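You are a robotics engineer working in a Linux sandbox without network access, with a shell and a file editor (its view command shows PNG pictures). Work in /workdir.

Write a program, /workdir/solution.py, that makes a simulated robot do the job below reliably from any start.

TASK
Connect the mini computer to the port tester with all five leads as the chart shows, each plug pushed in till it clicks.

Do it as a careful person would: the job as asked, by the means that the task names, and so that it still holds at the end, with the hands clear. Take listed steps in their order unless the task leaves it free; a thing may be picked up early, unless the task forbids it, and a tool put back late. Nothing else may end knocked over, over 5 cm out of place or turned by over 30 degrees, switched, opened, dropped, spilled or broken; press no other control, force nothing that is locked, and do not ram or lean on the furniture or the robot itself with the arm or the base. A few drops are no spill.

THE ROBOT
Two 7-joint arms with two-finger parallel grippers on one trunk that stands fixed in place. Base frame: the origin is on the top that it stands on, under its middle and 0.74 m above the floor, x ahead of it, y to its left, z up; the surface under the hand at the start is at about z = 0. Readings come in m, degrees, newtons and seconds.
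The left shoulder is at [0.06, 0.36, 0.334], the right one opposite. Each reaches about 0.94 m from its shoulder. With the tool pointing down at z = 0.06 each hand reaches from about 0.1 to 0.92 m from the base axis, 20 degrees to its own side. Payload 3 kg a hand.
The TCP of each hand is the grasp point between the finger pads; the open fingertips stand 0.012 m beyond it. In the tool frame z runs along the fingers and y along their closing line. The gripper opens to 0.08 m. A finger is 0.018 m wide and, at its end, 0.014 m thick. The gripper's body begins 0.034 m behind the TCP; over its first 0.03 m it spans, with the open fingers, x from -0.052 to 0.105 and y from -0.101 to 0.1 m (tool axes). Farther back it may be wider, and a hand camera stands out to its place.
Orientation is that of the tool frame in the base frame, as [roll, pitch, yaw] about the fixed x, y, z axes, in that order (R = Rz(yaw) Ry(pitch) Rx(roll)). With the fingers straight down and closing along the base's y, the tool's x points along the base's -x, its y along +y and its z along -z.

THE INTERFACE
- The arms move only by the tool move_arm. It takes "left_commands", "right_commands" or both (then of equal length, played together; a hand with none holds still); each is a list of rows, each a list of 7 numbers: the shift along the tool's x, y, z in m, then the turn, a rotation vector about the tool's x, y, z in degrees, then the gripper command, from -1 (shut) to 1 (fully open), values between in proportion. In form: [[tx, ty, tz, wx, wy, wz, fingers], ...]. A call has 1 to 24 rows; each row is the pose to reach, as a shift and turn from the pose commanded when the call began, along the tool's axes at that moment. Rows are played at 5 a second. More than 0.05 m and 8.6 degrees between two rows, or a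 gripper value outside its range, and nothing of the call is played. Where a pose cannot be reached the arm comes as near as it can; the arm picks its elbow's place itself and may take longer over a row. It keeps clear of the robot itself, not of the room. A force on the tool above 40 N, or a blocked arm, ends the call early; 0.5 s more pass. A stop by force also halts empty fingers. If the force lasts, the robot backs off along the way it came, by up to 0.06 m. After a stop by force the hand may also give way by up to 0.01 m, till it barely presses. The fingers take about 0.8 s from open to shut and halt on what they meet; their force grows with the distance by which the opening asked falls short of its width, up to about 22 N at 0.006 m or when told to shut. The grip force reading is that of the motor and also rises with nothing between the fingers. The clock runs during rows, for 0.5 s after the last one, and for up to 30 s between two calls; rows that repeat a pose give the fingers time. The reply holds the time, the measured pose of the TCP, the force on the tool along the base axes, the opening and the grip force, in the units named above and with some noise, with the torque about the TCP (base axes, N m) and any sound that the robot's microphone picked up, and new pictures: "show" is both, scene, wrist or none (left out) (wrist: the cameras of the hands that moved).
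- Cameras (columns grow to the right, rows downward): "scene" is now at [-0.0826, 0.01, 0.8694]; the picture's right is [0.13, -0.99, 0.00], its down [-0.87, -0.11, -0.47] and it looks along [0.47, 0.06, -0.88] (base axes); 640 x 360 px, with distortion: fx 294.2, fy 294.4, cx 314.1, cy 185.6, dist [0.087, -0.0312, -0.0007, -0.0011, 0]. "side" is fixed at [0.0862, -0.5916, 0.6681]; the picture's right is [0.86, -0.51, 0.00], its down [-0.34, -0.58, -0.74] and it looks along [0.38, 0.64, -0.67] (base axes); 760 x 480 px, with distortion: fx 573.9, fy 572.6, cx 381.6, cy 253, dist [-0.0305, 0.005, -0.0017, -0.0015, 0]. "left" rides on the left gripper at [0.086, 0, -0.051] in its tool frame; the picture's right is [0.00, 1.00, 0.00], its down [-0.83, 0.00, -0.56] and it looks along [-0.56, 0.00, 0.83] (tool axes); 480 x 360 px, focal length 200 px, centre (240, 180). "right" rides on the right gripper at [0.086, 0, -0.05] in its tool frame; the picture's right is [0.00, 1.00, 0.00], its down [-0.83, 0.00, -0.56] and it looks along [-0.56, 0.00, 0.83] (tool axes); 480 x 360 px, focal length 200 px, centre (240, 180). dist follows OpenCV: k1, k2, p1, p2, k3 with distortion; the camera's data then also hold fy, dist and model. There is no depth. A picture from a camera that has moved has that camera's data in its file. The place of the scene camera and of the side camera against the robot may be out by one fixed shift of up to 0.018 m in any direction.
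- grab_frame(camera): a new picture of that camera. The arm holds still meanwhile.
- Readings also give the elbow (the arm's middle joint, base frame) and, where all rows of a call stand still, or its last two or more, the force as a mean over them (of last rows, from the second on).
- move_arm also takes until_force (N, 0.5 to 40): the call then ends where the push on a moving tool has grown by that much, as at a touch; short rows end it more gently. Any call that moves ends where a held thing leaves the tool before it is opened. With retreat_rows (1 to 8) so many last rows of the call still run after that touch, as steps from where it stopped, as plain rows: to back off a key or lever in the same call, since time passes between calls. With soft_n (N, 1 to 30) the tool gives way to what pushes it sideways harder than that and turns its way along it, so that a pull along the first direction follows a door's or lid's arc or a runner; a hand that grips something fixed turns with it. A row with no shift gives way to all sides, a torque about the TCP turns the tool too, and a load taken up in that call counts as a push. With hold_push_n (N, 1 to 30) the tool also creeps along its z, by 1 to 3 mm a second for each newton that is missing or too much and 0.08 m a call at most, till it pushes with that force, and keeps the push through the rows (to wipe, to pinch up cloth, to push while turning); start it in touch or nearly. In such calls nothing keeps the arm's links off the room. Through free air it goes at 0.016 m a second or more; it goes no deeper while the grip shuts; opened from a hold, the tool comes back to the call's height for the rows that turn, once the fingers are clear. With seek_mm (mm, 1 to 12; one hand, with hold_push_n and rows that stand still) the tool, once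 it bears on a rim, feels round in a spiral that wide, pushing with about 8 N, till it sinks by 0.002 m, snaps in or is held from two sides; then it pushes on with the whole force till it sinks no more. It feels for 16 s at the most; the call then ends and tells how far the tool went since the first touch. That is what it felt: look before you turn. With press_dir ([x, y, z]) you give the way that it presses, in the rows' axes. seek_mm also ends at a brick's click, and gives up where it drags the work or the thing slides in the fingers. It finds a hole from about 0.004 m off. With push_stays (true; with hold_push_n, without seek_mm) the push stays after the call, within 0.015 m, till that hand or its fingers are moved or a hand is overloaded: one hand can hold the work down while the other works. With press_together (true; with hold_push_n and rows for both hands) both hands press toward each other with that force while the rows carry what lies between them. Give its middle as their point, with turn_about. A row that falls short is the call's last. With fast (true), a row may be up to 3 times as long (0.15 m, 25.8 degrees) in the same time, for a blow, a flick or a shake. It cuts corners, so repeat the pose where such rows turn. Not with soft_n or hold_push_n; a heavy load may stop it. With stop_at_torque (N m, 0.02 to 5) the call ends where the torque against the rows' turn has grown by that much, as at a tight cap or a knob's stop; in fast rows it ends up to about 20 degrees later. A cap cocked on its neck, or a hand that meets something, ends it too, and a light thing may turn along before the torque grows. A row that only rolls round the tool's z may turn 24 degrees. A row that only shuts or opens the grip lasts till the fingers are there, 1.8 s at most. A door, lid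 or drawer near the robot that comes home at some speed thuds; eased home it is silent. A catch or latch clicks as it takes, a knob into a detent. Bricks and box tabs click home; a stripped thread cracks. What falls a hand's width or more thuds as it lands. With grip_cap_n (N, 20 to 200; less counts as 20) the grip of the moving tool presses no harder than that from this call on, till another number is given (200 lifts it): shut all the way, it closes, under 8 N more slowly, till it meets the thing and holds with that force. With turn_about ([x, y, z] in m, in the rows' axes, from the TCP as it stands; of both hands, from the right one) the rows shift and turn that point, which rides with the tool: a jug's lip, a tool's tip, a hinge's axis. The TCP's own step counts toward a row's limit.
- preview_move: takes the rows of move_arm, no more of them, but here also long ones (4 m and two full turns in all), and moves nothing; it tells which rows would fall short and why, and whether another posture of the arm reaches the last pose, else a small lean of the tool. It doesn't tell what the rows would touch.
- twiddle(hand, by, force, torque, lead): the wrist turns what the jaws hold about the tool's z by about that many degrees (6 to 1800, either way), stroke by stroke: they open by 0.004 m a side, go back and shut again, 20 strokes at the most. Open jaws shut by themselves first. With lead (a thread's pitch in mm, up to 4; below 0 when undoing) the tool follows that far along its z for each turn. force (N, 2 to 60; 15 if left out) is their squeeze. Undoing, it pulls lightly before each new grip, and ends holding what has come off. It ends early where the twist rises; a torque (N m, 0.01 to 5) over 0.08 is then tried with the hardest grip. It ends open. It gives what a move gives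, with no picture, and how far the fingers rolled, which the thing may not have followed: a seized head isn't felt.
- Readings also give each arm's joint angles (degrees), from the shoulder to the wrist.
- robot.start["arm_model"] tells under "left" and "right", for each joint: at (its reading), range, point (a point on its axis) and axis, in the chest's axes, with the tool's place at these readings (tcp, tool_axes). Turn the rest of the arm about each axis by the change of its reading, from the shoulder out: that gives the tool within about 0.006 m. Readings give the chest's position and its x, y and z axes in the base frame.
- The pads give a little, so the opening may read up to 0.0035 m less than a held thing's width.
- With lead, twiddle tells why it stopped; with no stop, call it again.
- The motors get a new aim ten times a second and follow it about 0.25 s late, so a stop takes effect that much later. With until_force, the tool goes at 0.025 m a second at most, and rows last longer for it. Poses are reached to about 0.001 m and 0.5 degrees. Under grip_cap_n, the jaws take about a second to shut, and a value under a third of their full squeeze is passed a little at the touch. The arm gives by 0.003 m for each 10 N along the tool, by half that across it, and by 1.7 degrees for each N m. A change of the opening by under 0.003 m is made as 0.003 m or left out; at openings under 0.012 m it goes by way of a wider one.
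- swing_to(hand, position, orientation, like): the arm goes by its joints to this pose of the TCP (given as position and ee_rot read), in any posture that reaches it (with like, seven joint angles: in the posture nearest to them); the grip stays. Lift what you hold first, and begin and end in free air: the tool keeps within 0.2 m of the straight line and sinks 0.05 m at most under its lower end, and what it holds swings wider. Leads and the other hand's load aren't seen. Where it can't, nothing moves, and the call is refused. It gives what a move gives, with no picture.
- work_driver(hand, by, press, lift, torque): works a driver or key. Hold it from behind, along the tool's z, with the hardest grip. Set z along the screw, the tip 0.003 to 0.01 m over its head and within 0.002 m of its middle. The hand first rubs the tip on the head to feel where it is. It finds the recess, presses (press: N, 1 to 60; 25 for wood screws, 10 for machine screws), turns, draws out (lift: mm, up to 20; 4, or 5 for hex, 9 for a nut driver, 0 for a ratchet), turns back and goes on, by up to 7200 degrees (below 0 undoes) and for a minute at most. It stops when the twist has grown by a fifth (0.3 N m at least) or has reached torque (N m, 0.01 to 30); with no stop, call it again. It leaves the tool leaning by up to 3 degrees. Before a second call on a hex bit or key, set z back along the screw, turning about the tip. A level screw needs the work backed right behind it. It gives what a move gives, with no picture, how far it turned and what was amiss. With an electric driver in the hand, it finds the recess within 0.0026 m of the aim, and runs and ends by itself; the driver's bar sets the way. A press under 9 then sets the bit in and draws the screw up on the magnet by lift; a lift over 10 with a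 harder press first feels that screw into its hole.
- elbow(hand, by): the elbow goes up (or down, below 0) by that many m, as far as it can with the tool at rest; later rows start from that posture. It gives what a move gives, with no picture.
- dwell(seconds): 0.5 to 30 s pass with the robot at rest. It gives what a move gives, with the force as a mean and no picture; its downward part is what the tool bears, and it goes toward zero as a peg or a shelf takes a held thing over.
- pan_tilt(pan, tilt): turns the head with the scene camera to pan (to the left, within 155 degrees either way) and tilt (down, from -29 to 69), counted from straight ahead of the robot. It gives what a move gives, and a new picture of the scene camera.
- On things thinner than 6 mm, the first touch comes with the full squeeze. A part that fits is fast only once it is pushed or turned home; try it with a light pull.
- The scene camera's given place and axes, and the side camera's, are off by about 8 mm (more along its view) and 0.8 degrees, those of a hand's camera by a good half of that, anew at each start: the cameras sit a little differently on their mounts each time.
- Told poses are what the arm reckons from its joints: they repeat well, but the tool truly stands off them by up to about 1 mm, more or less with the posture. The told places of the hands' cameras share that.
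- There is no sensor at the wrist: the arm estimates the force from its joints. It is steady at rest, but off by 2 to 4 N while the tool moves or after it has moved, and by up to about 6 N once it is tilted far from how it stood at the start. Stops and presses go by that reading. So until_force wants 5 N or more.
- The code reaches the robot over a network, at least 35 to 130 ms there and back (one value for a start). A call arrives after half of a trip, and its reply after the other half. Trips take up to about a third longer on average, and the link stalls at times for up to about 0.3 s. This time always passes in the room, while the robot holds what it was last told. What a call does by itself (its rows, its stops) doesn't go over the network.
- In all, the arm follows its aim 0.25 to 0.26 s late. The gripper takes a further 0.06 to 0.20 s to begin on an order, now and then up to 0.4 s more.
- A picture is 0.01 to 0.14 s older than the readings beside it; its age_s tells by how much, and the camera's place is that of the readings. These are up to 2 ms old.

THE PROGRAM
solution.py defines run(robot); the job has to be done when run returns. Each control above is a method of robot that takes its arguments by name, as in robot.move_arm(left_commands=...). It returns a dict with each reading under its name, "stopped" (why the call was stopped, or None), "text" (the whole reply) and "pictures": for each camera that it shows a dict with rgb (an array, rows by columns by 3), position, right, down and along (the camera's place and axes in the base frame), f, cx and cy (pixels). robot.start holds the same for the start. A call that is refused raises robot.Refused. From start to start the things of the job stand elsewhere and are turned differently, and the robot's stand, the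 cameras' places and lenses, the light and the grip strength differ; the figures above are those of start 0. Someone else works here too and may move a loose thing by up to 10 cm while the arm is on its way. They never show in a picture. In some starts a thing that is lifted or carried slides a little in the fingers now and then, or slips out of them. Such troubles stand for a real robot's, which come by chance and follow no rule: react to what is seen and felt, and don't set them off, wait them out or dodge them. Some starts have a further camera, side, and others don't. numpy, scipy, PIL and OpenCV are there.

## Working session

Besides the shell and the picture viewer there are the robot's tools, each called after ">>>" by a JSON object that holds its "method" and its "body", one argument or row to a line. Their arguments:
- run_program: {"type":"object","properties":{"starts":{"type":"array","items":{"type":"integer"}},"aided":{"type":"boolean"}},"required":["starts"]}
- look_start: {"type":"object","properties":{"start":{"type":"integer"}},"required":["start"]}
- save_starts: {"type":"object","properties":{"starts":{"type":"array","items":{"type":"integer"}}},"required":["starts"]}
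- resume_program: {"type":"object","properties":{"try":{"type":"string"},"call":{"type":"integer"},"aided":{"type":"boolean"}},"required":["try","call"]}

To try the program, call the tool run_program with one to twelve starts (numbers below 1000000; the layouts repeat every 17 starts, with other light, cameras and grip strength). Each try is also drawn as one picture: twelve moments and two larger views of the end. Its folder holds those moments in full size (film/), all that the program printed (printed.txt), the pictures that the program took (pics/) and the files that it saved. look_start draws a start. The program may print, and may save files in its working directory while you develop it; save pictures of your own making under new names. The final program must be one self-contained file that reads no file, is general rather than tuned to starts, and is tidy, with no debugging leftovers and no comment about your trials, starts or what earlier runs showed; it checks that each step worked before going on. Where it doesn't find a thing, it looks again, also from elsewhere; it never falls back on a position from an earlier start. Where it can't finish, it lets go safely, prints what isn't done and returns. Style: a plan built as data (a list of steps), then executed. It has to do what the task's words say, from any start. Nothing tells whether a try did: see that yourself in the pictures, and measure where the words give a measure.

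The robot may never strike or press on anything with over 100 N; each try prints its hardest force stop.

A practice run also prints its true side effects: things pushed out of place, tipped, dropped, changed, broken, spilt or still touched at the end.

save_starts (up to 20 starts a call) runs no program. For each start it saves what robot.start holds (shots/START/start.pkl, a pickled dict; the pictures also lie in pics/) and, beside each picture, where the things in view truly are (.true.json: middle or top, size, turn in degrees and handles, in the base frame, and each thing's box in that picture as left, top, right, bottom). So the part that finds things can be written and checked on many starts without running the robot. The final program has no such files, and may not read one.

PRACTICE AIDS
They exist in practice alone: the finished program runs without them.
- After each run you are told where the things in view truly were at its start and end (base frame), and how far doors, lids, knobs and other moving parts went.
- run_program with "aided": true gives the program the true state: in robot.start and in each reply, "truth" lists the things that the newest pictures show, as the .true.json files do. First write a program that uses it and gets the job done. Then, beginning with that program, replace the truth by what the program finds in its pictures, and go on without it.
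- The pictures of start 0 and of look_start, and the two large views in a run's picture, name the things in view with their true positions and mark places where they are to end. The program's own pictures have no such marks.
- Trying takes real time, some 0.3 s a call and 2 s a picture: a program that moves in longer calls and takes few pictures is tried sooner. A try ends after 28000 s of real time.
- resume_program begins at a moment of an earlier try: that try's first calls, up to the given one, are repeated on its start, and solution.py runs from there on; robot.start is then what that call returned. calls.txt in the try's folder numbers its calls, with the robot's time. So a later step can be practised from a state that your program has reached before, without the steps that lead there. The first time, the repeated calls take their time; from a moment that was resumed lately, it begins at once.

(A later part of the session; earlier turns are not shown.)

>>> {"method": "run_program", "body": {
  "starts": [0],
  "aided": true
}}

```text
start 0: the program ran to its end; ended at 36 s after 37 calls; force stops 0; side effects: none; picture: runs/002_start0/film.png
truly, at the start (base frame, m): black lead middle [0.362, 0.062, 0.004]; black plug middle [0.394, 0.296, 0.007], turned 14.0 degrees; black plug middle [0.334, -0.181, 0.006], turned -177.0 degrees; blue lead middle [0.265, 0.176, 0.003]; blue plug middle [0.322, 0.432, 0.007], turned -13.0 degrees; blue plug middle [0.207, -0.078, 0.007], turned 169.0 degrees; white lead middle [0.347, 0.109, 0.004]; white plug middle [0.337, 0.365, 0.006], turned 6.0 degrees; white plug middle [0.407, -0.141, 0.007], turned -160.0 degrees; red lead middle [0.369, -0.009, 0.005]; red plug middle [0.401, 0.218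, 0.009], turned -57.0 degrees; red plug middle [0.382, -0.259, 0.005], turned 176.0 degrees; green lead middle [0.255, -0.02, 0.002]; green plug middle [0.204, 0.236, 0.005], turned 10.0 degrees; green plug middle [0.303, -0.277, 0.005], turned -169.0 degrees; wiring chart middle [0.663, -0.004, 0.158], turned -90.0 degrees
truly, at the end (base frame, m): black lead middle [0.362, 0.062, 0.004]; black plug middle [0.394, 0.296, 0.007], turned 14.0 degrees; black plug middle [0.334, -0.181, 0.006], turned -177.0 degrees; blue lead middle [0.265, 0.176, 0.003]; blue plug middle [0.207, -0.078, 0.007], turned 169.0 degrees; white lead middle [0.347, 0.109, 0.004]; white plug middle [0.337, 0.365, 0.006], turned 6.0 degrees; white plug middle [0.407, -0.141, 0.007], turned -160.0 degrees; red lead middle [0.369, -0.009, 0.005]; red plug middle [0.401, 0.218, 0.009], turned -57.0 degrees; red plug middle [0.382, -0.259, 0.005], turned 176.0 degrees; green lead middle [0.255, -0.02, 0.002]; green plug middle [0.204, 0.236, 0.005], turned 10.0 degrees; green plug middle [0.303, -0.277, 0.005], turned -169.0 degrees; mini computer middle [0.491, 0.162, 0.028], turned -90.0 degrees; port tester middle [0.491, -0.062, 0.039], turned -90.0 degrees
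left go [0.35 0.4  0.25] err [-0.4 -0.3 -0.1] 0.33 None [-1.1, -1.4, -0.9] 1.8
clock: 1.8
left_position: [0.3496, 0.3997, 0.2499]
left_ee_rot: [-179.9, 0.3, 179.9]
left_contact_force: [-1.1, -1.4, -0.9]
left_moment: [0.27, -0.18, -0.04]
left_gripper_width: 0.08
left_gripper_force: 0.1
left_joint angles: [-4.5, -42.5, -3.9, 169.6, -3.2, 52.6, -5.5]
left_elbow: [-0.0929, 0.3538, 0.623]
right_position: [0.5478, -0.1537, 0.2854]
right_ee_rot: [-180.0, 0.0, -180.0]
right_contact_force: [2.2, -0.8, 0.1]
right_moment: [0.06, 0.2, 0.0]
right_gripper_width: 0.08
right_gripper_force: 0.1
right_joint angles: [18.4, -0.1, 4.6, 125.9, 0.0, 54.2, 22.9]
right_elbow: [0.1361, -0.328, 0.6501]
left joints allow a turn about the tool's z of: [250.0, -180.0]
chest position: [-0.0001, 0.0, 0.3339]
chest axes: [[1.0, 0.0001, 0.0], [-0.0001, 1.0, 0.0], [0.0, 0.0, 1.0]]
head pan, tilt: [7.4, 61.8]
right go [ 0.33 -0.15  0.25] err [-0.5 -0.8 -0.1] 0.3 None [1.5, -2.1, 1.7] 3.5
taken dict_keys(['stopped', 'text', 'taken', 'truth', 'pictures'])
right go [ 0.36 -0.11  0.12] err [-0.3  0.6 -0.6] 0.6 None [0.4, -2.0, 1.3] 5.0
right go [ 0.38 -0.11  0.05] err [0.2 0.5 0.4] 0.2 None [1.2, -2.6, 1.3] 6.0
right width 0.02 0.0195 0.0
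right width 0.0 0.0 17.5
right width 0.08 0.08 0.0
right go [ 0.39 -0.11  0.07] err [ 0.5 -0.1  0.2] 0.23 None [1.8, -0.2, 1.0] 13.8
right go [ 0.41 -0.06  0.07] err [-0.3  0.4  0.1] 0.1 None [1.0, -1.0, 2.1] 15.0
right go [ 0.41 -0.16  0.07] err [ 0.2 -0.3 -0.3] 0.18 None [-0.4, -2.2, 0.4] 16.2
right go [ 0.36 -0.16  0.12] err [-0.2 -0.6  0.2] 0.3 None [0.6, -3.3, 2.5] 17.6
right go [ 0.38  -0.259  0.08 ] err [ 0.   0.2 -0.4] 0.62 None [0.2, -1.6, 1.1] 20.6
right go [ 0.38  -0.259  0.03 ] err [-0.3  0.9  0.6] 0.17 None [-0.7, -1.3, 2.8] 21.6
right go [ 0.33 -0.3   0.2 ] err [-1.  -0.3 -0.3] 0.65 None [0.1, -1.9, 0.5] 24.6
left go [0.33 0.11 0.2 ] err [ 0.1  0.3 -0.3] 0.2 None [-0.1, -0.9, 0.0] 26.8
left go [0.38 0.11 0.05] err [ 0.  -0.2  0.3] 0.1 None [-0.1, -0.4, -1.1] 28.3
left go [0.41 0.16 0.07] err [0.3 0.2 0.1] 0.46 None [-0.4, -1.5, -0.4] 31.9
left go [0.41 0.06 0.07] err [-0.1  0.5 -0.6] 0.48 None [-0.6, -1.0, -0.9] 33.1
left go [0.33 0.3  0.2 ] err [ 1.1  0.  -0.7] 0.49 None [0.5, -0.8, -0.6] 36.1
left hand would fall short: row 1, 2, 3, 4 (row 1: the arm would meet the robot's body; short by 0.029 m and 11.0 degrees; no clear posture reaches the last pose from here)
real 44.192474126815796
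```

```bash
cd /workdir; ls runs/002_start0 runs/002_start0/pics; cat runs/002_start0/calls.txt | head -20; cat > dev/mos.py <<'EOF'
import sys, cv2, numpy as np
def mosaic(files, out, cols=3, sc=1.0, size=(480,360)):
    ims=[]
    for f in files:
        im=cv2.imread(f) if isinstance(f,str) else f
        im=cv2.resize(im,(int(size[0]*sc),int(size[1]*sc)),interpolation=cv2.INTER_CUBIC)
        if isinstance(f,str): cv2.putText(im,f.split('/')[-1],(5,15),0,0.5,(0,255,255),1)
        ims.append(im)
    while len(ims)%cols: ims.append(np.zeros_like(ims[0]))
    cv2.imwrite(out,np.vstack([np.hstack(ims[i:i+cols]) for i in range(0,len(ims),cols)]))
if __name__=='__main__':
    mosaic(sys.argv[4:],sys.argv[1],int(sys.argv[2]),float(sys.argv[3]))
EOF
python3 dev/mos.py v/a.png 4 1 $(ls runs/002_start0/pics/*.png | grep -v 000_)
```

```text
runs/002_start0:
calls.txt
film
film.png
log.pkl
pics
printed.txt
solution.py

runs/002_start0/pics:
000_left.json
000_left.png
000_right.json
000_right.png
000_scene.json
000_scene.png
000_side.json
000_side.png
003_right.json
003_right.png
004_scene.json
004_scene.png
006_right.json
006_right.png
008_right.json
008_right.png
010_right.json
010_right.png
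013_right.json
013_right.png
016_right.json
016_right.png
017_side.json
017_side.png
019_right.json
019_right.png
022_right.json
022_right.png
025_right.json
025_right.png
028_right.json
028_right.png
029_side.json
029_side.png
033_left.json
033_left.png
035_left.json
035_left.png
038_left.json
038_left.png
040_left.json
040_left.png
1 1.8 s move_arm
2 3.5 s move_arm
3 3.6 s grab_frame
4 3.6 s grab_frame
5 5.0 s move_arm
6 5.0 s grab_frame
7 6.0 s move_arm
8 6.0 s grab_frame
9 8.1 s move_arm
10 8.2 s grab_frame
11 10.1 s move_arm
12 10.2 s grab_frame
13 12.5 s move_arm
14 13.8 s move_arm
15 13.8 s grab_frame
16 13.9 s grab_frame
17 15.0 s move_arm
18 15.0 s grab_frame
19 16.2 s move_arm
20 16.2 s grab_frame
```

View /workdir/v/a.png

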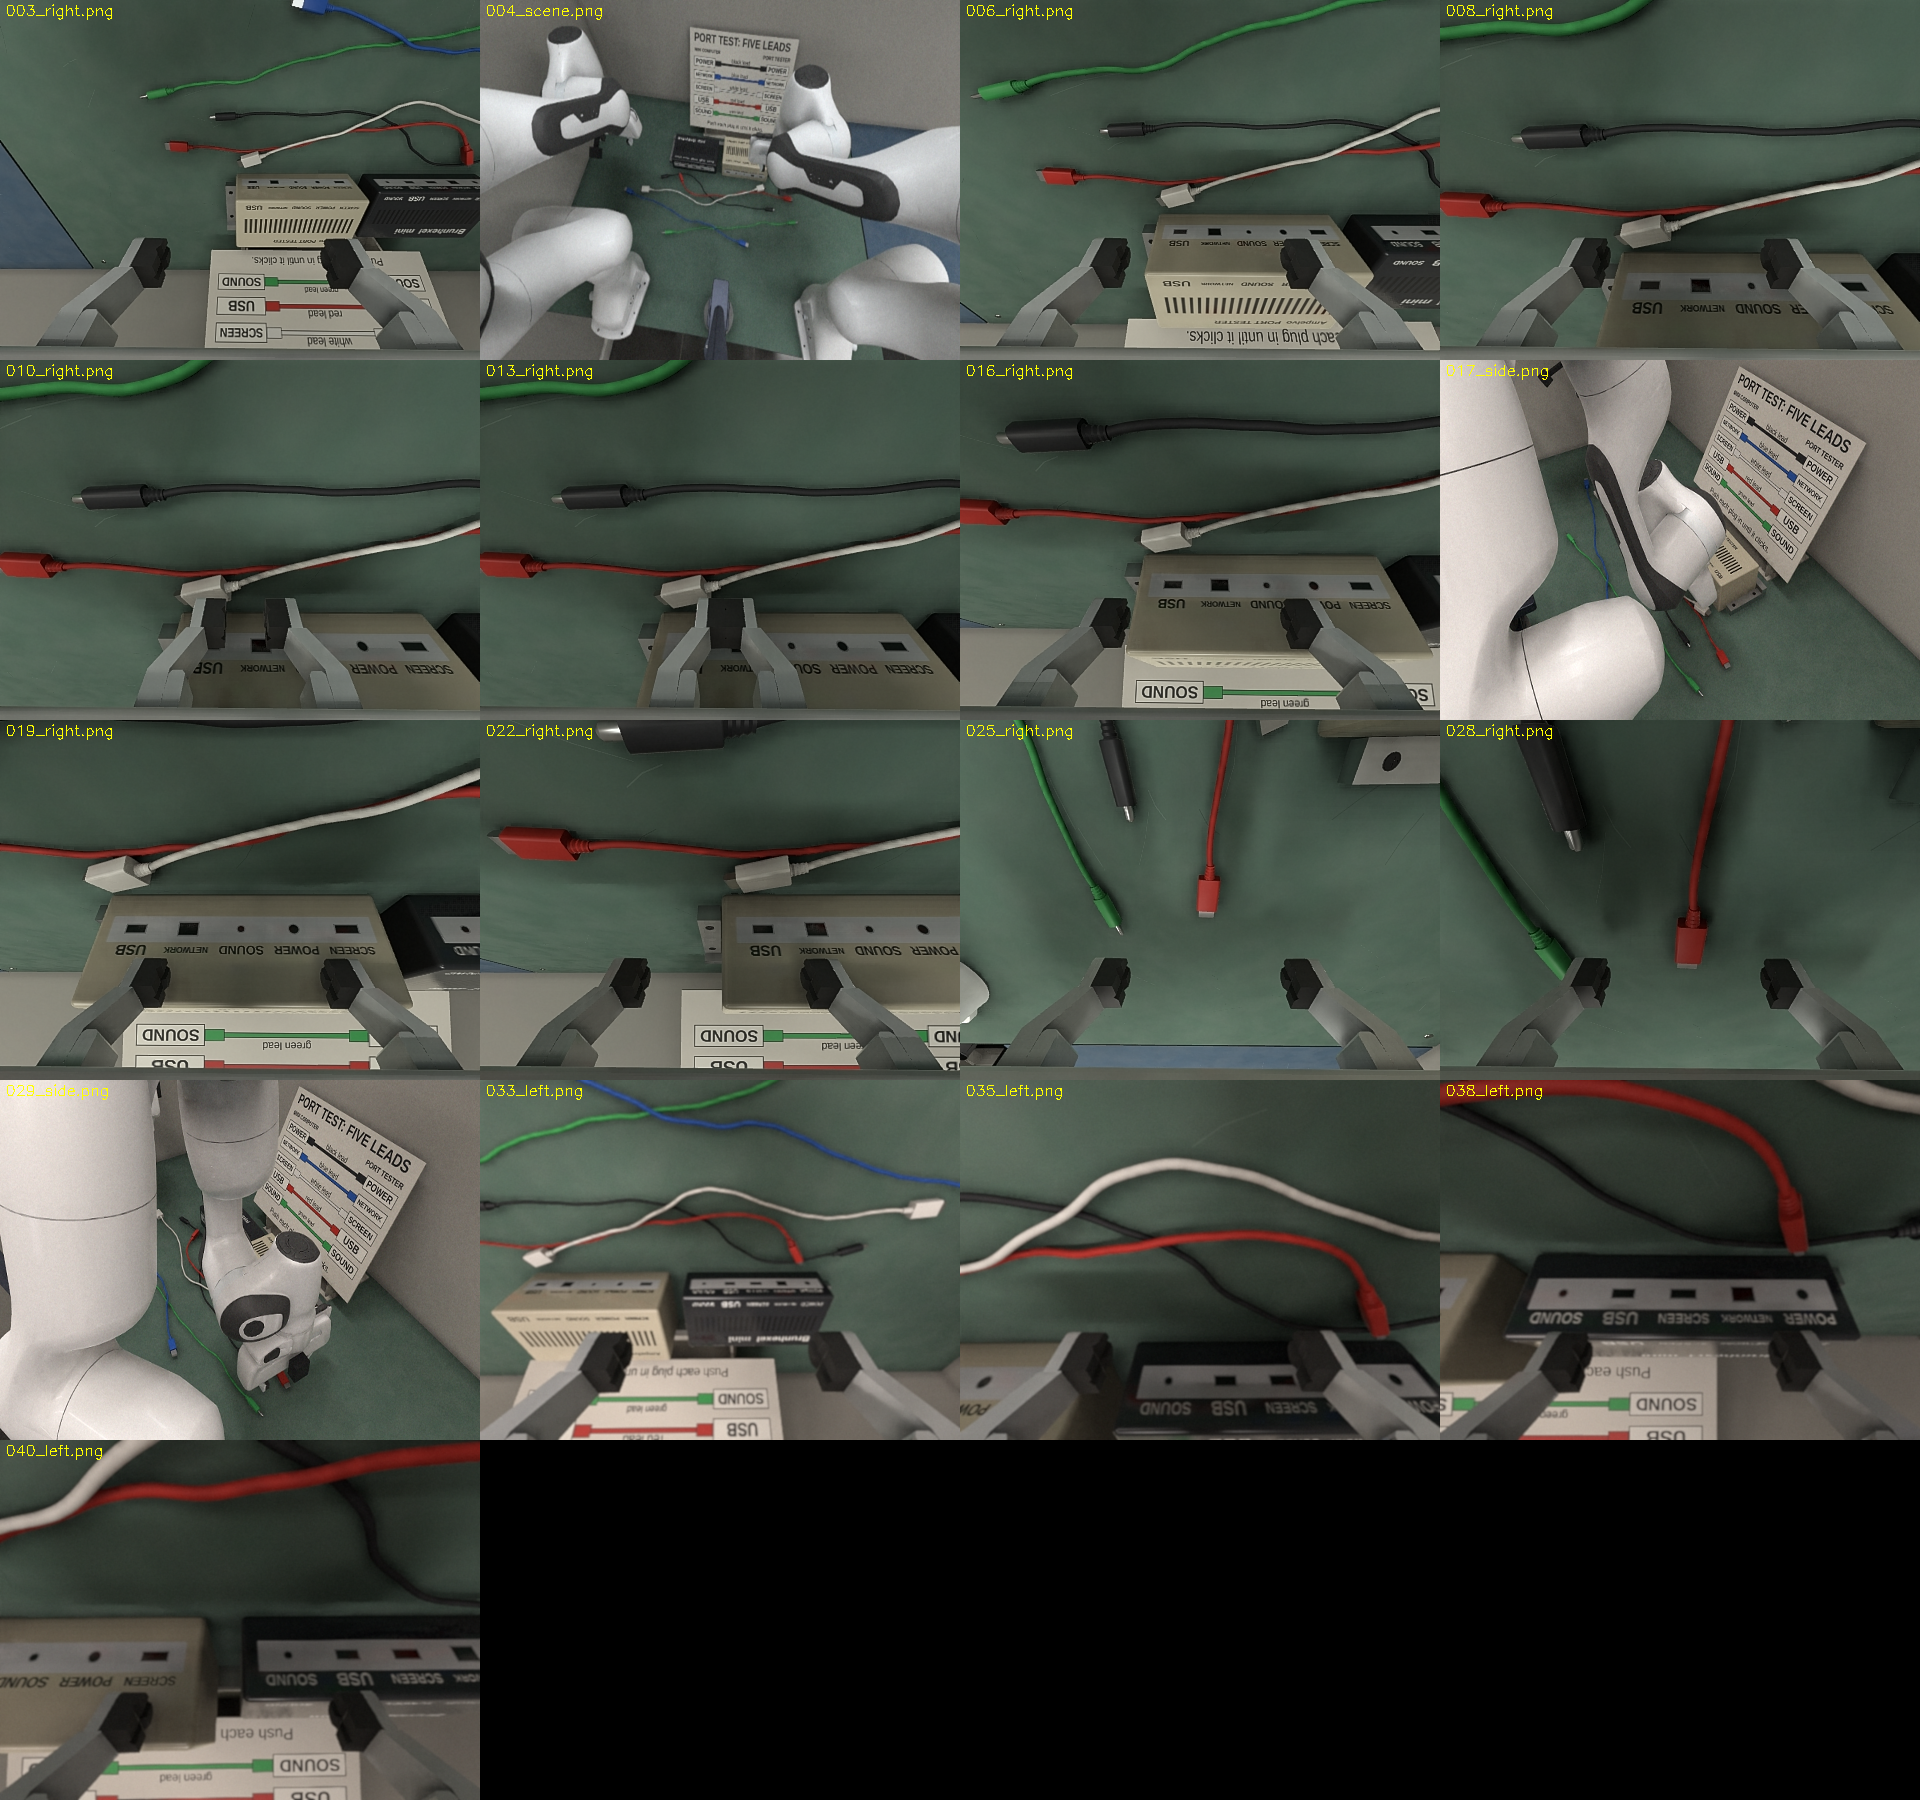

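```bash
cd /workdir; cat > dev/crop.py <<'EOF'
import sys, cv2, numpy as np
def crop(f,x0,y0,x1,y1,sc,gain=1.0):
    im=cv2.imread(f)[y0:y1,x0:x1]
    im=cv2.resize(im,None,fx=sc,fy=sc,interpolation=cv2.INTER_CUBIC)
    return np.clip(im*gain,0,255).astype(np.uint8)
EOF
python3 -c "
import sys; sys.path.insert(0,'dev')
from crop import *
d='runs/002_start0/pics/'
a=crop(d+'019_right.png',60,160,420,300,5,1.6)
b=crop(d+'038_left.png',60,160,420,300,5,1.6)
cv2.imwrite('v/a.png',np.vstack([a,b]))
a=crop(d+'028_right.png',60,60,360,300,3,1.6)
b=crop(d+'013_right.png',60,110,360,350,3,1.6)
c=crop(d+'022_right.png',0,0,300,240,3,1.6)
e=crop(d+'016_right.png',0,20,300,260,3,1.6)
cv2.imwrite('v/b.png',np.vstack([np.hstack([a,b]),np.hstack([c,e])]))
"
python3 -c "
import pickle
L=pickle.load(open('runs/002_start0/log.pkl','rb'))
for t in L[0]['reply']['truth']: print(t)
print(L[0]['reply']['taken'])
print(L[0]['last'])
"
```

```text
{'name': 'black lead', 'centre': [0.362, 0.062, 0.004], 'corners': [[0.333, -0.154, 0.006], [0.333, -0.154, 0.006], [0.401, 0.269, 0.01], [0.401, 0.269, 0.01]], 'top_z': 0.01}
{'name': 'black plug', 'centre': [0.394, 0.296, 0.007], 'size': [0.011, 0.011, 0.04], 'yaw': 14.0, 'tilt': 83, 'foot_top_z': [-0.001, 0.014]}
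{'name': 'black plug', 'centre': [0.334, -0.181, 0.006], 'size': [0.011, 0.011, 0.04], 'yaw': -177.0, 'tilt': 90, 'foot_top_z': [0.0, 0.011]}
{'name': 'blue lead', 'centre': [0.265, 0.176, 0.003], 'corners': [[0.212, -0.051, 0.007], [0.212, -0.051, 0.007], [0.316, 0.405, 0.007], [0.316, 0.405, 0.007]], 'top_z': 0.007}
{'name': 'blue plug', 'centre': [0.322, 0.432, 0.007], 'size': [0.015, 0.013, 0.039], 'yaw': -13.0, 'tilt': 90, 'foot_top_z': [0.0, 0.013]}
{'name': 'blue plug', 'centre': [0.207, -0.078, 0.007], 'size': [0.015, 0.013, 0.039], 'yaw': 169.0, 'tilt': 90, 'foot_top_z': [0.0, 0.013]}
{'name': 'white lead', 'centre': [0.347, 0.109, 0.004], 'corners': [[0.34, 0.338, 0.006], [0.397, -0.115, 0.008], [0.397, -0.115, 0.008], [0.34, 0.338, 0.006]], 'top_z': 0.008}
{'name': 'white plug', 'centre': [0.337, 0.365, 0.006], 'size': [0.02, 0.011, 0.039], 'yaw': 6.0, 'tilt': 90, 'foot_top_z': [0.0, 0.011]}
{'name': 'white plug', 'centre': [0.407, -0.141, 0.007], 'size': [0.02, 0.011, 0.039], 'yaw': -160.0, 'tilt': 88, 'foot_top_z': [0.0, 0.015]}
{'name': 'red lead', 'centre': [0.369, -0.009, 0.005], 'corners': [[0.364, 0.192, 0.007], [0.384, -0.233, 0.005], [0.384, -0.233, 0.005], [0.378, 0.204, 0.009]], 'top_z': 0.011}
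{'name': 'red plug', 'centre': [0.401, 0.218, 0.009], 'size': [0.016, 0.009, 0.037], 'yaw': -57.0, 'tilt': 90, 'foot_top_z': [0.0, 0.017]}
{'name': 'red plug', 'centre': [0.382, -0.259, 0.005], 'size': [0.016, 0.009, 0.037], 'yaw': 176.0, 'tilt': 90, 'foot_top_z': [0.0, 0.009]}
{'name': 'green lead', 'centre': [0.255, -0.02, 0.002], 'corners': [[0.209, 0.207, 0.005], [0.297, -0.248, 0.005], [0.297, -0.248, 0.005], [0.209, 0.207, 0.005]], 'top_z': 0.005}
{'name': 'green plug', 'centre': [0.204, 0.236, 0.005], 'size': [0.01, 0.01, 0.042], 'yaw': 10.0, 'tilt': 90, 'foot_top_z': [0.0, 0.01]}
{'name': 'green plug', 'centre': [0.303, -0.277, 0.005], 'size': [0.01, 0.01, 0.042], 'yaw': -169.0, 'tilt': 90, 'foot_top_z': [0.0, 0.01]}
{'name': 'port tester', 'centre': [0.491, -0.062, 0.039], 'size': [0.2, 0.11, 0.078], 'yaw': -90.0, 'tilt': 0, 'foot_top_z': [0.0, 0.078]}

{'stopped': None, 'text': "clock: 3.5\nleft_position: [0.3498, 0.3998, 0.25]\nleft_ee_rot: [-180.0, 0.0, 179.9]\nleft_contact_force: [-0.3, -1.7, -0.8]\nleft_moment: [0.32, -0.05, -0.08]\nleft_gripper_width: 0.08\nleft_gripper_force: 0.0\nleft_joint angles: [-4.5, -42.3, -3.8, 169.4, -3.2, 52.9, -5.5]\nleft_elbow: [-0.092, 0.3541, 0.6231]\nright_position: [0.3295, -0.1508, 0.2499]\nright_ee_rot: [-180.0, 0.3, -180.0]\nright_contact_force: [1.5, -2.1, 1.7]\nright_moment: [0.19, 0.04, 0.01]\nright_gripper_width: 0.08\nright_gripper_force: 0.1\nright_joint angles: [26.7, -31.4, 12.1, 161.9, 8.1, 48.9, 31.8]\nright_elbow: [-0.0331, -0.388, 0.6461]\nright joints allow a turn about the tool's z of: [120.0, -290.0]\nchest position: [-0.0001, 0.0, 0.3339]\nchest axes: [[1.0, 0.0, 0.0], [0.0, 1.0, 0.0], [0.0, 0.0, 1.0]]\nhead pan, tilt: [7.4, 61.8]", 'clock': 3.5, 'left_position': [0.3498, 0.3998, 0.25], 'left_ee_rot': [-180.0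, 0.0, 179.9], 'left_contact_force': [-0.3, -1.7, -0.8], 'left_moment': [0.32, -0.05, -0.08], 'left_gripper_width': 0.08, 'left_gripper_force': 0.0, 'left_joint angles': [-4.5, -42.3, -3.8, 169.4, -3.2, 52.9, -5.5], 'left_elbow': [-0.092, 0.3541, 0.6231], 'right_position': [0.3295, -0.1508, 0.2499], 'right_ee_rot': [-180.0, 0.3, -180.0], 'right_contact_force': [1.5, -2.1, 1.7], 'right_moment': [0.19, 0.04, 0.01], 'right_gripper_width': 0.08, 'right_gripper_force': 0.1, 'right_joint angles': [26.7, -31.4, 12.1, 161.9, 8.1, 48.9, 31.8], 'right_elbow': [-0.0331, -0.388, 0.6461], "right joints allow a turn about the tool's z of": [120.0, -290.0], 'chest position': [-0.0001, 0.0, 0.3339], 'chest axes': [[1.0, 0.0, 0.0], [0.0, 1.0, 0.0], [0.0, 0.0, 1.0]], 'head pan, tilt': [7.4, 61.8], 'truth': [{'name': 'black lead', 'centre': [0.362, 0.062, 0.004], 'corners': [[0.333, -0.154, 0.006], [0.333, -0.154, 0.006], [0.401, 0.269, 0.01], [0.401, 0.269, 0.01]], 'top_z': 0.01}, {'name': 'black plug', 'centre': [0.394, 0.296, 0.007], 'size': [0.011, 0.011, 0.04], 'yaw': 14.0, 'tilt': 83, 'foot_top_z': [-0.001, 0.014]}, {'name': 'black plug', 'centre': [0.334, -0.181, 0.006], 'size': [0.011, 0.011, 0.04], 'yaw': -177.0, 'tilt': 90, 'foot_top_z': [0.0, 0.011]}, {'name': 'blue lead', 'centre': [0.265, 0.176, 0.003], 'corners': [[0.212, -0.051, 0.007], [0.212, -0.051, 0.007], [0.316, 0.405, 0.007], [0.316, 0.405, 0.007]], 'top_z': 0.007}, {'name': 'blue plug', 'centre': [0.322, 0.432, 0.007], 'size': [0.015, 0.013, 0.039], 'yaw': -13.0, 'tilt': 90, 'foot_top_z': [0.0, 0.013]}, {'name': 'blue plug', 'centre': [0.207, -0.078, 0.007], 'size': [0.015, 0.013, 0.039], 'yaw': 169.0, 'tilt': 90, 'foot_top_z': [0.0, 0.013]}, {'name': 'white lead', 'centre': [0.347, 0.109, 0.004], 'corners': [[0.34,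 0.338, 0.006], [0.397, -0.115, 0.008], [0.397, -0.115, 0.008], [0.34, 0.338, 0.006]], 'top_z': 0.008}, {'name': 'white plug', 'centre': [0.337, 0.365, 0.006], 'size': [0.02, 0.011, 0.039], 'yaw': 6.0, 'tilt': 90, 'foot_top_z': [0.0, 0.011]}, {'name': 'white plug', 'centre': [0.407, -0.141, 0.007], 'size': [0.02, 0.011, 0.039], 'yaw': -160.0, 'tilt': 88, 'foot_top_z': [0.0, 0.015]}, {'name': 'red lead', 'centre': [0.369, -0.009, 0.005], 'corners': [[0.364, 0.192, 0.007], [0.384, -0.233, 0.005], [0.384, -0.233, 0.005], [0.378, 0.204, 0.009]], 'top_z': 0.011}, {'name': 'red plug', 'centre': [0.401, 0.218, 0.009], 'size': [0.016, 0.009, 0.037], 'yaw': -57.0, 'tilt': 90, 'foot_top_z': [0.0, 0.017]}, {'name': 'red plug', 'centre': [0.382, -0.259, 0.005], 'size': [0.016, 0.009, 0.037], 'yaw': 176.0, 'tilt': 90, 'foot_top_z': [0.0, 0.009]}, {'name': 'green lead', 'centre': [0.255, -0.02, 0.002], 'corners': [[0.209, 0.207, 0.005], [0.297, -0.248, 0.005], [0.297, -0.248, 0.005], [0.209, 0.207, 0.005]], 'top_z': 0.005}, {'name': 'green plug', 'centre': [0.204, 0.236, 0.005], 'size': [0.01, 0.01, 0.042], 'yaw': 10.0, 'tilt': 90, 'foot_top_z': [0.0, 0.01]}, {'name': 'green plug', 'centre': [0.303, -0.277, 0.005], 'size': [0.01, 0.01, 0.042], 'yaw': -169.0, 'tilt': 90, 'foot_top_z': [0.0, 0.01]}, {'name': 'port tester', 'centre': [0.491, -0.062, 0.039], 'size': [0.2, 0.11, 0.078], 'yaw': -90.0, 'tilt': 0, 'foot_top_z': [0.0, 0.078]}]}
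```

View /workdir/v/a.png

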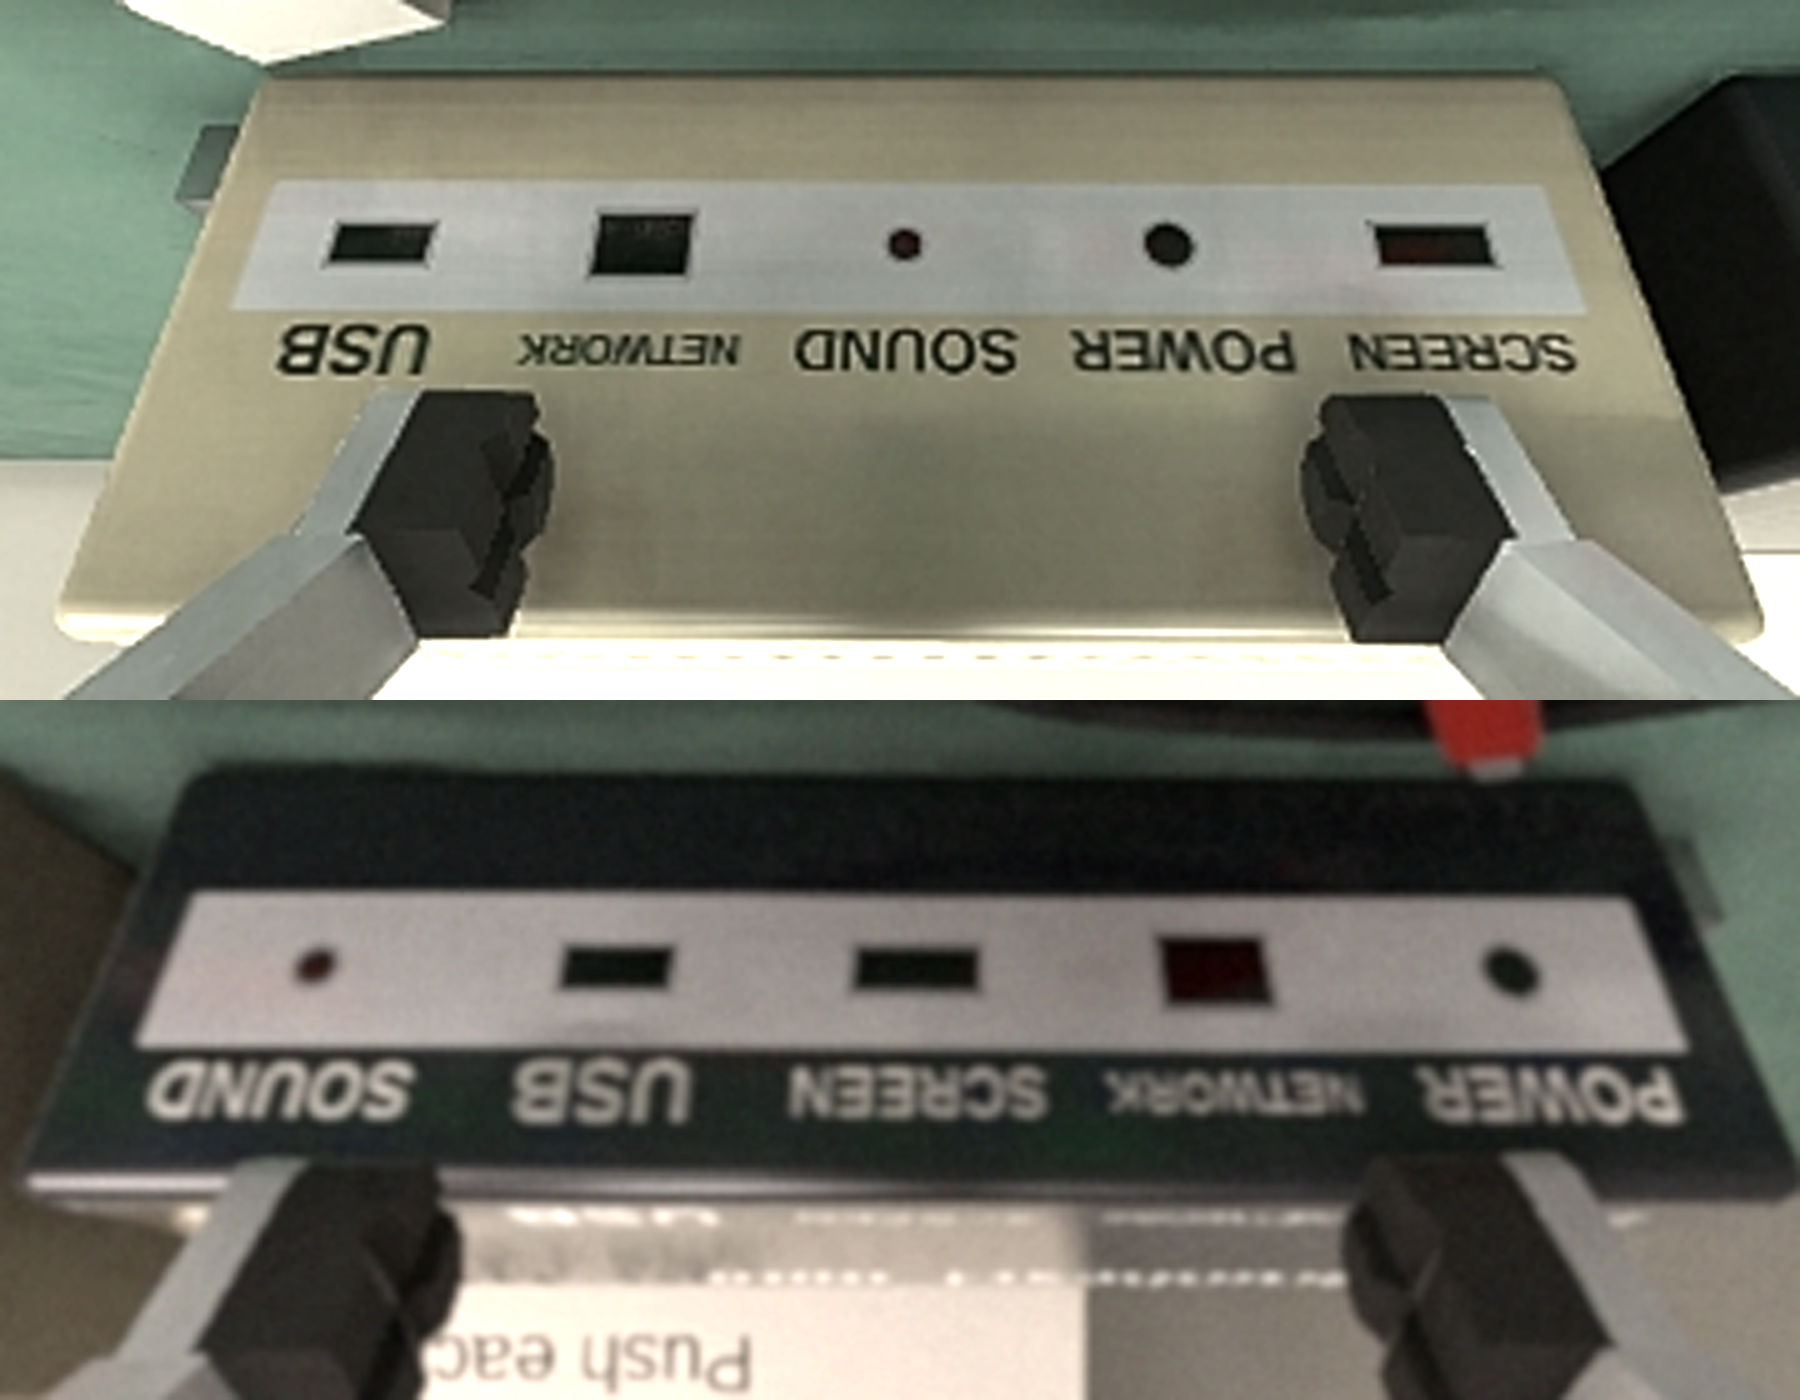

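View /workdir/v/b.png

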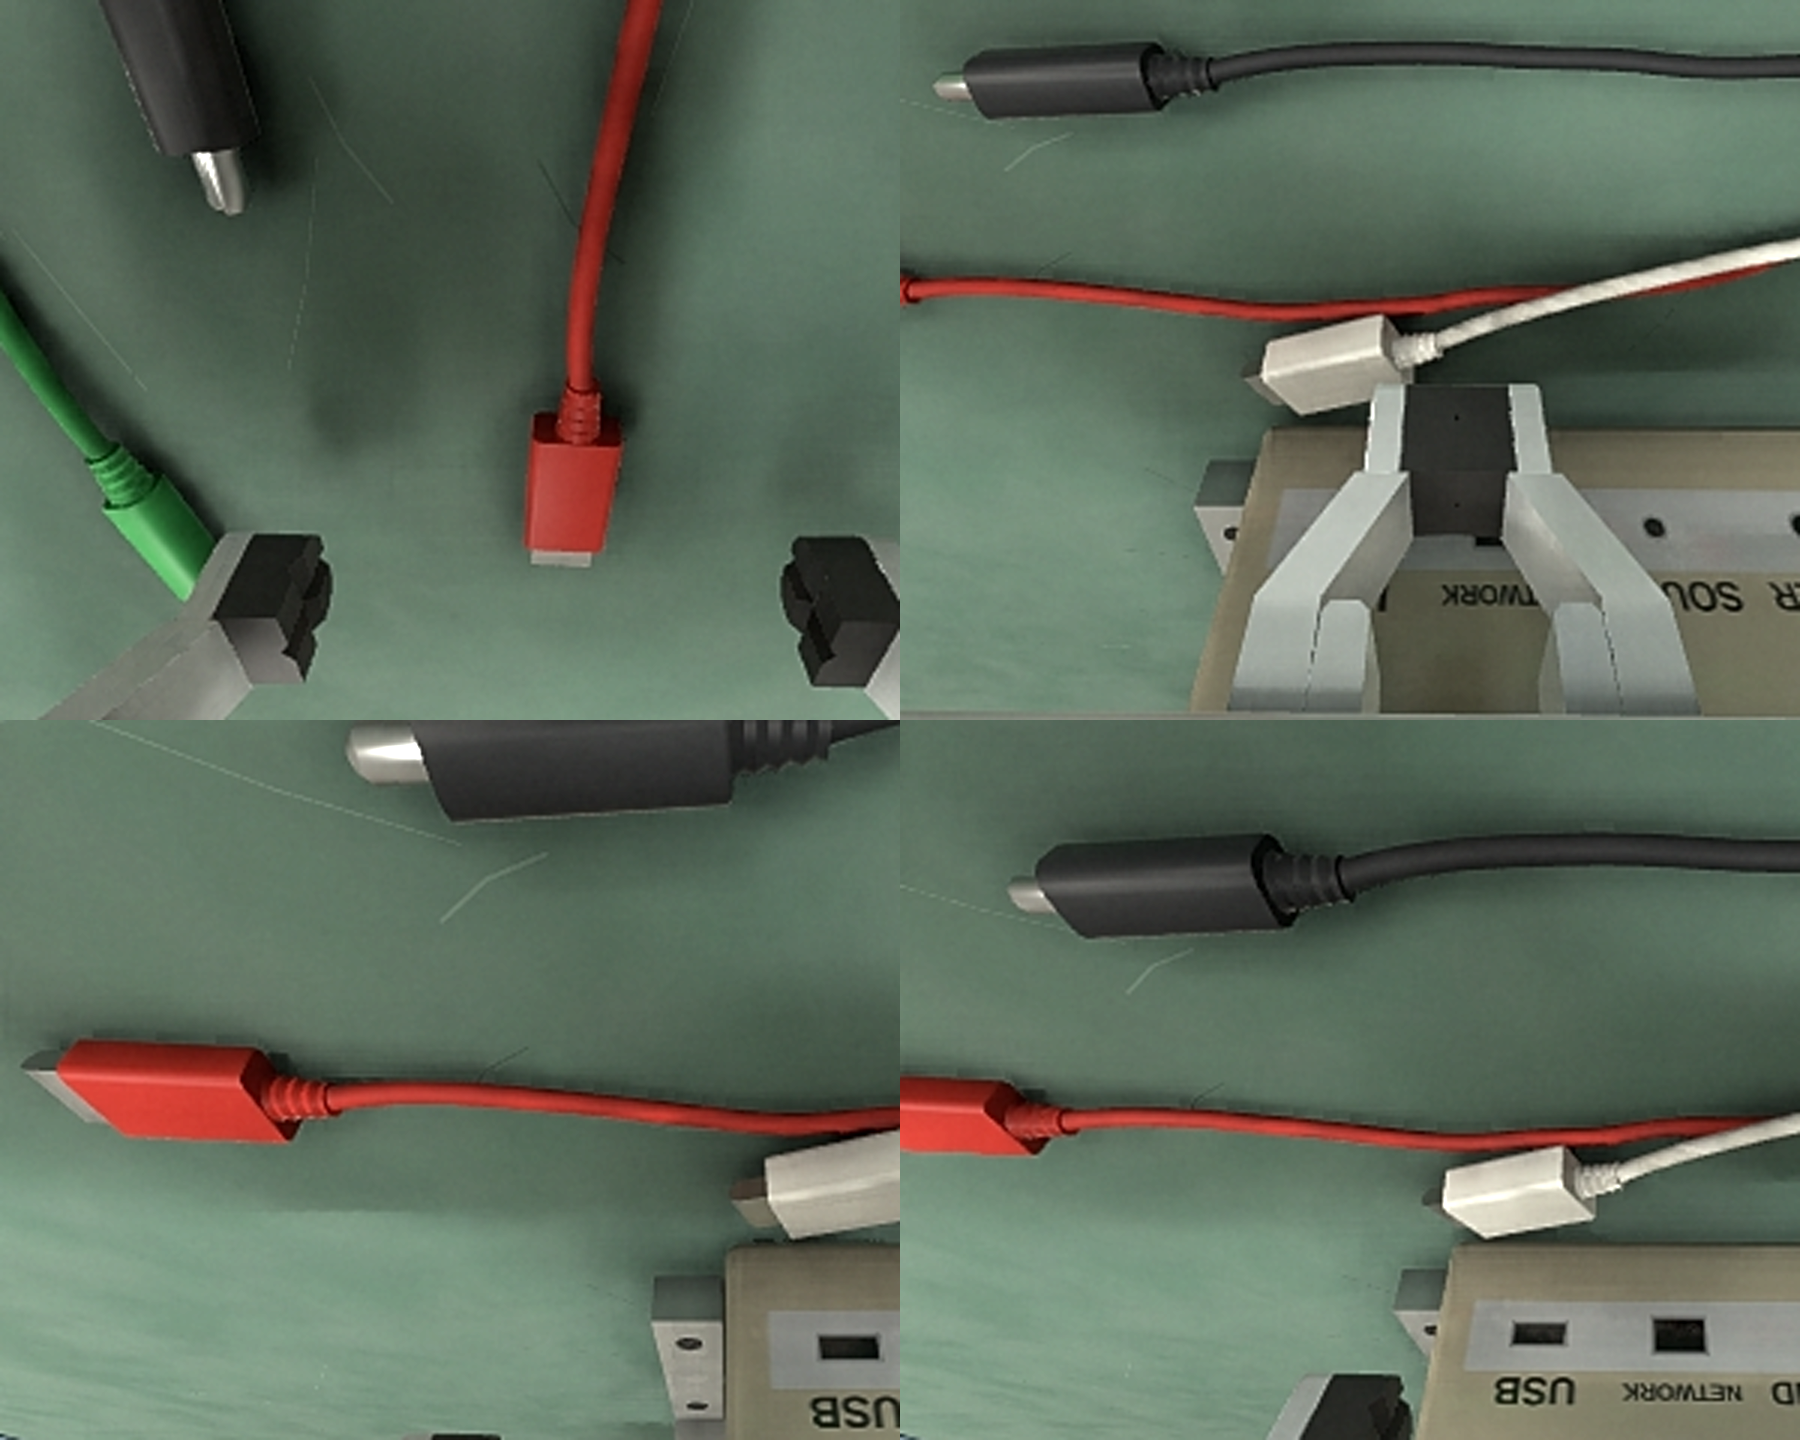

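```bash
cd /workdir; cat > dev/util.py <<'EOF'
import json, cv2, numpy as np, pickle
def loadpic(base):
    c=json.load(open(base+'.json'))
    for k in ('position','right','down','along'): c[k]=np.array(c[k],float)
    c['rgb']=cv2.imread(base+'.png')[:,:,::-1].copy()
    return c
def project(c,P):
    P=np.asarray(P,float)-c['position']
    z=P@c['along']; x=P@c['right']/z; y=P@c['down']/z
    if 'dist' in c:
        k1,k2,p1,p2,k3=c['dist']; r2=x*x+y*y; g=1+k1*r2+k2*r2*r2+k3*r2**3
        x,y=x*g+2*p1*x*y+p2*(r2+2*x*x), y*g+p1*(r2+2*y*y)+2*p2*x*y
    return np.stack([c['f']*x+c['cx'],c.get('fy',c['f'])*y+c['cy']],-1)
def rect(c,o,u,v,nu,nv):
    J,I=np.meshgrid(np.arange(nu),np.arange(nv))
    P=np.array(o)+J[...,None]*np.array(u)+I[...,None]*np.array(v)
    q=project(c,P).astype(np.float32)
    return cv2.remap(c['rgb'],q[...,0]-.5,q[...,1]-.5,cv2.INTER_CUBIC)
EOF
python3 -c "
import sys; sys.path.insert(0,'dev')
from util import *
d='runs/002_start0/pics/'
o=[]
for n in ['006_right','008_right','016_right','019_right','022_right','033_left','035_left','038_left','040_left']:
    c=loadpic(d+n)
    im=rect(c,[0.436,0.28,0.05],[0,-0.00025,0],[0,0,-0.00025],1840,200)
    im=np.clip(im*1.5,0,255).astype(np.uint8)
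    for z in (0.01,0.02,0.03,0.04): cv2.line(im,(0,int((0.05-z)/0.00025)),(1840,int((0.05-z)/0.00025)),(255,255,0),1)
    for yc in (0.162,-0.062):
      for k in range(-2,3):
        x=int((0.28-yc-k*0.036)/0.00025); cv2.line(im,(x,0),(x,200),(255,0,255),1)
    o.append(im[:,:,::-1])
cv2.imwrite('v/a.png',np.vstack(o))
"
```

```text
(no output)
```

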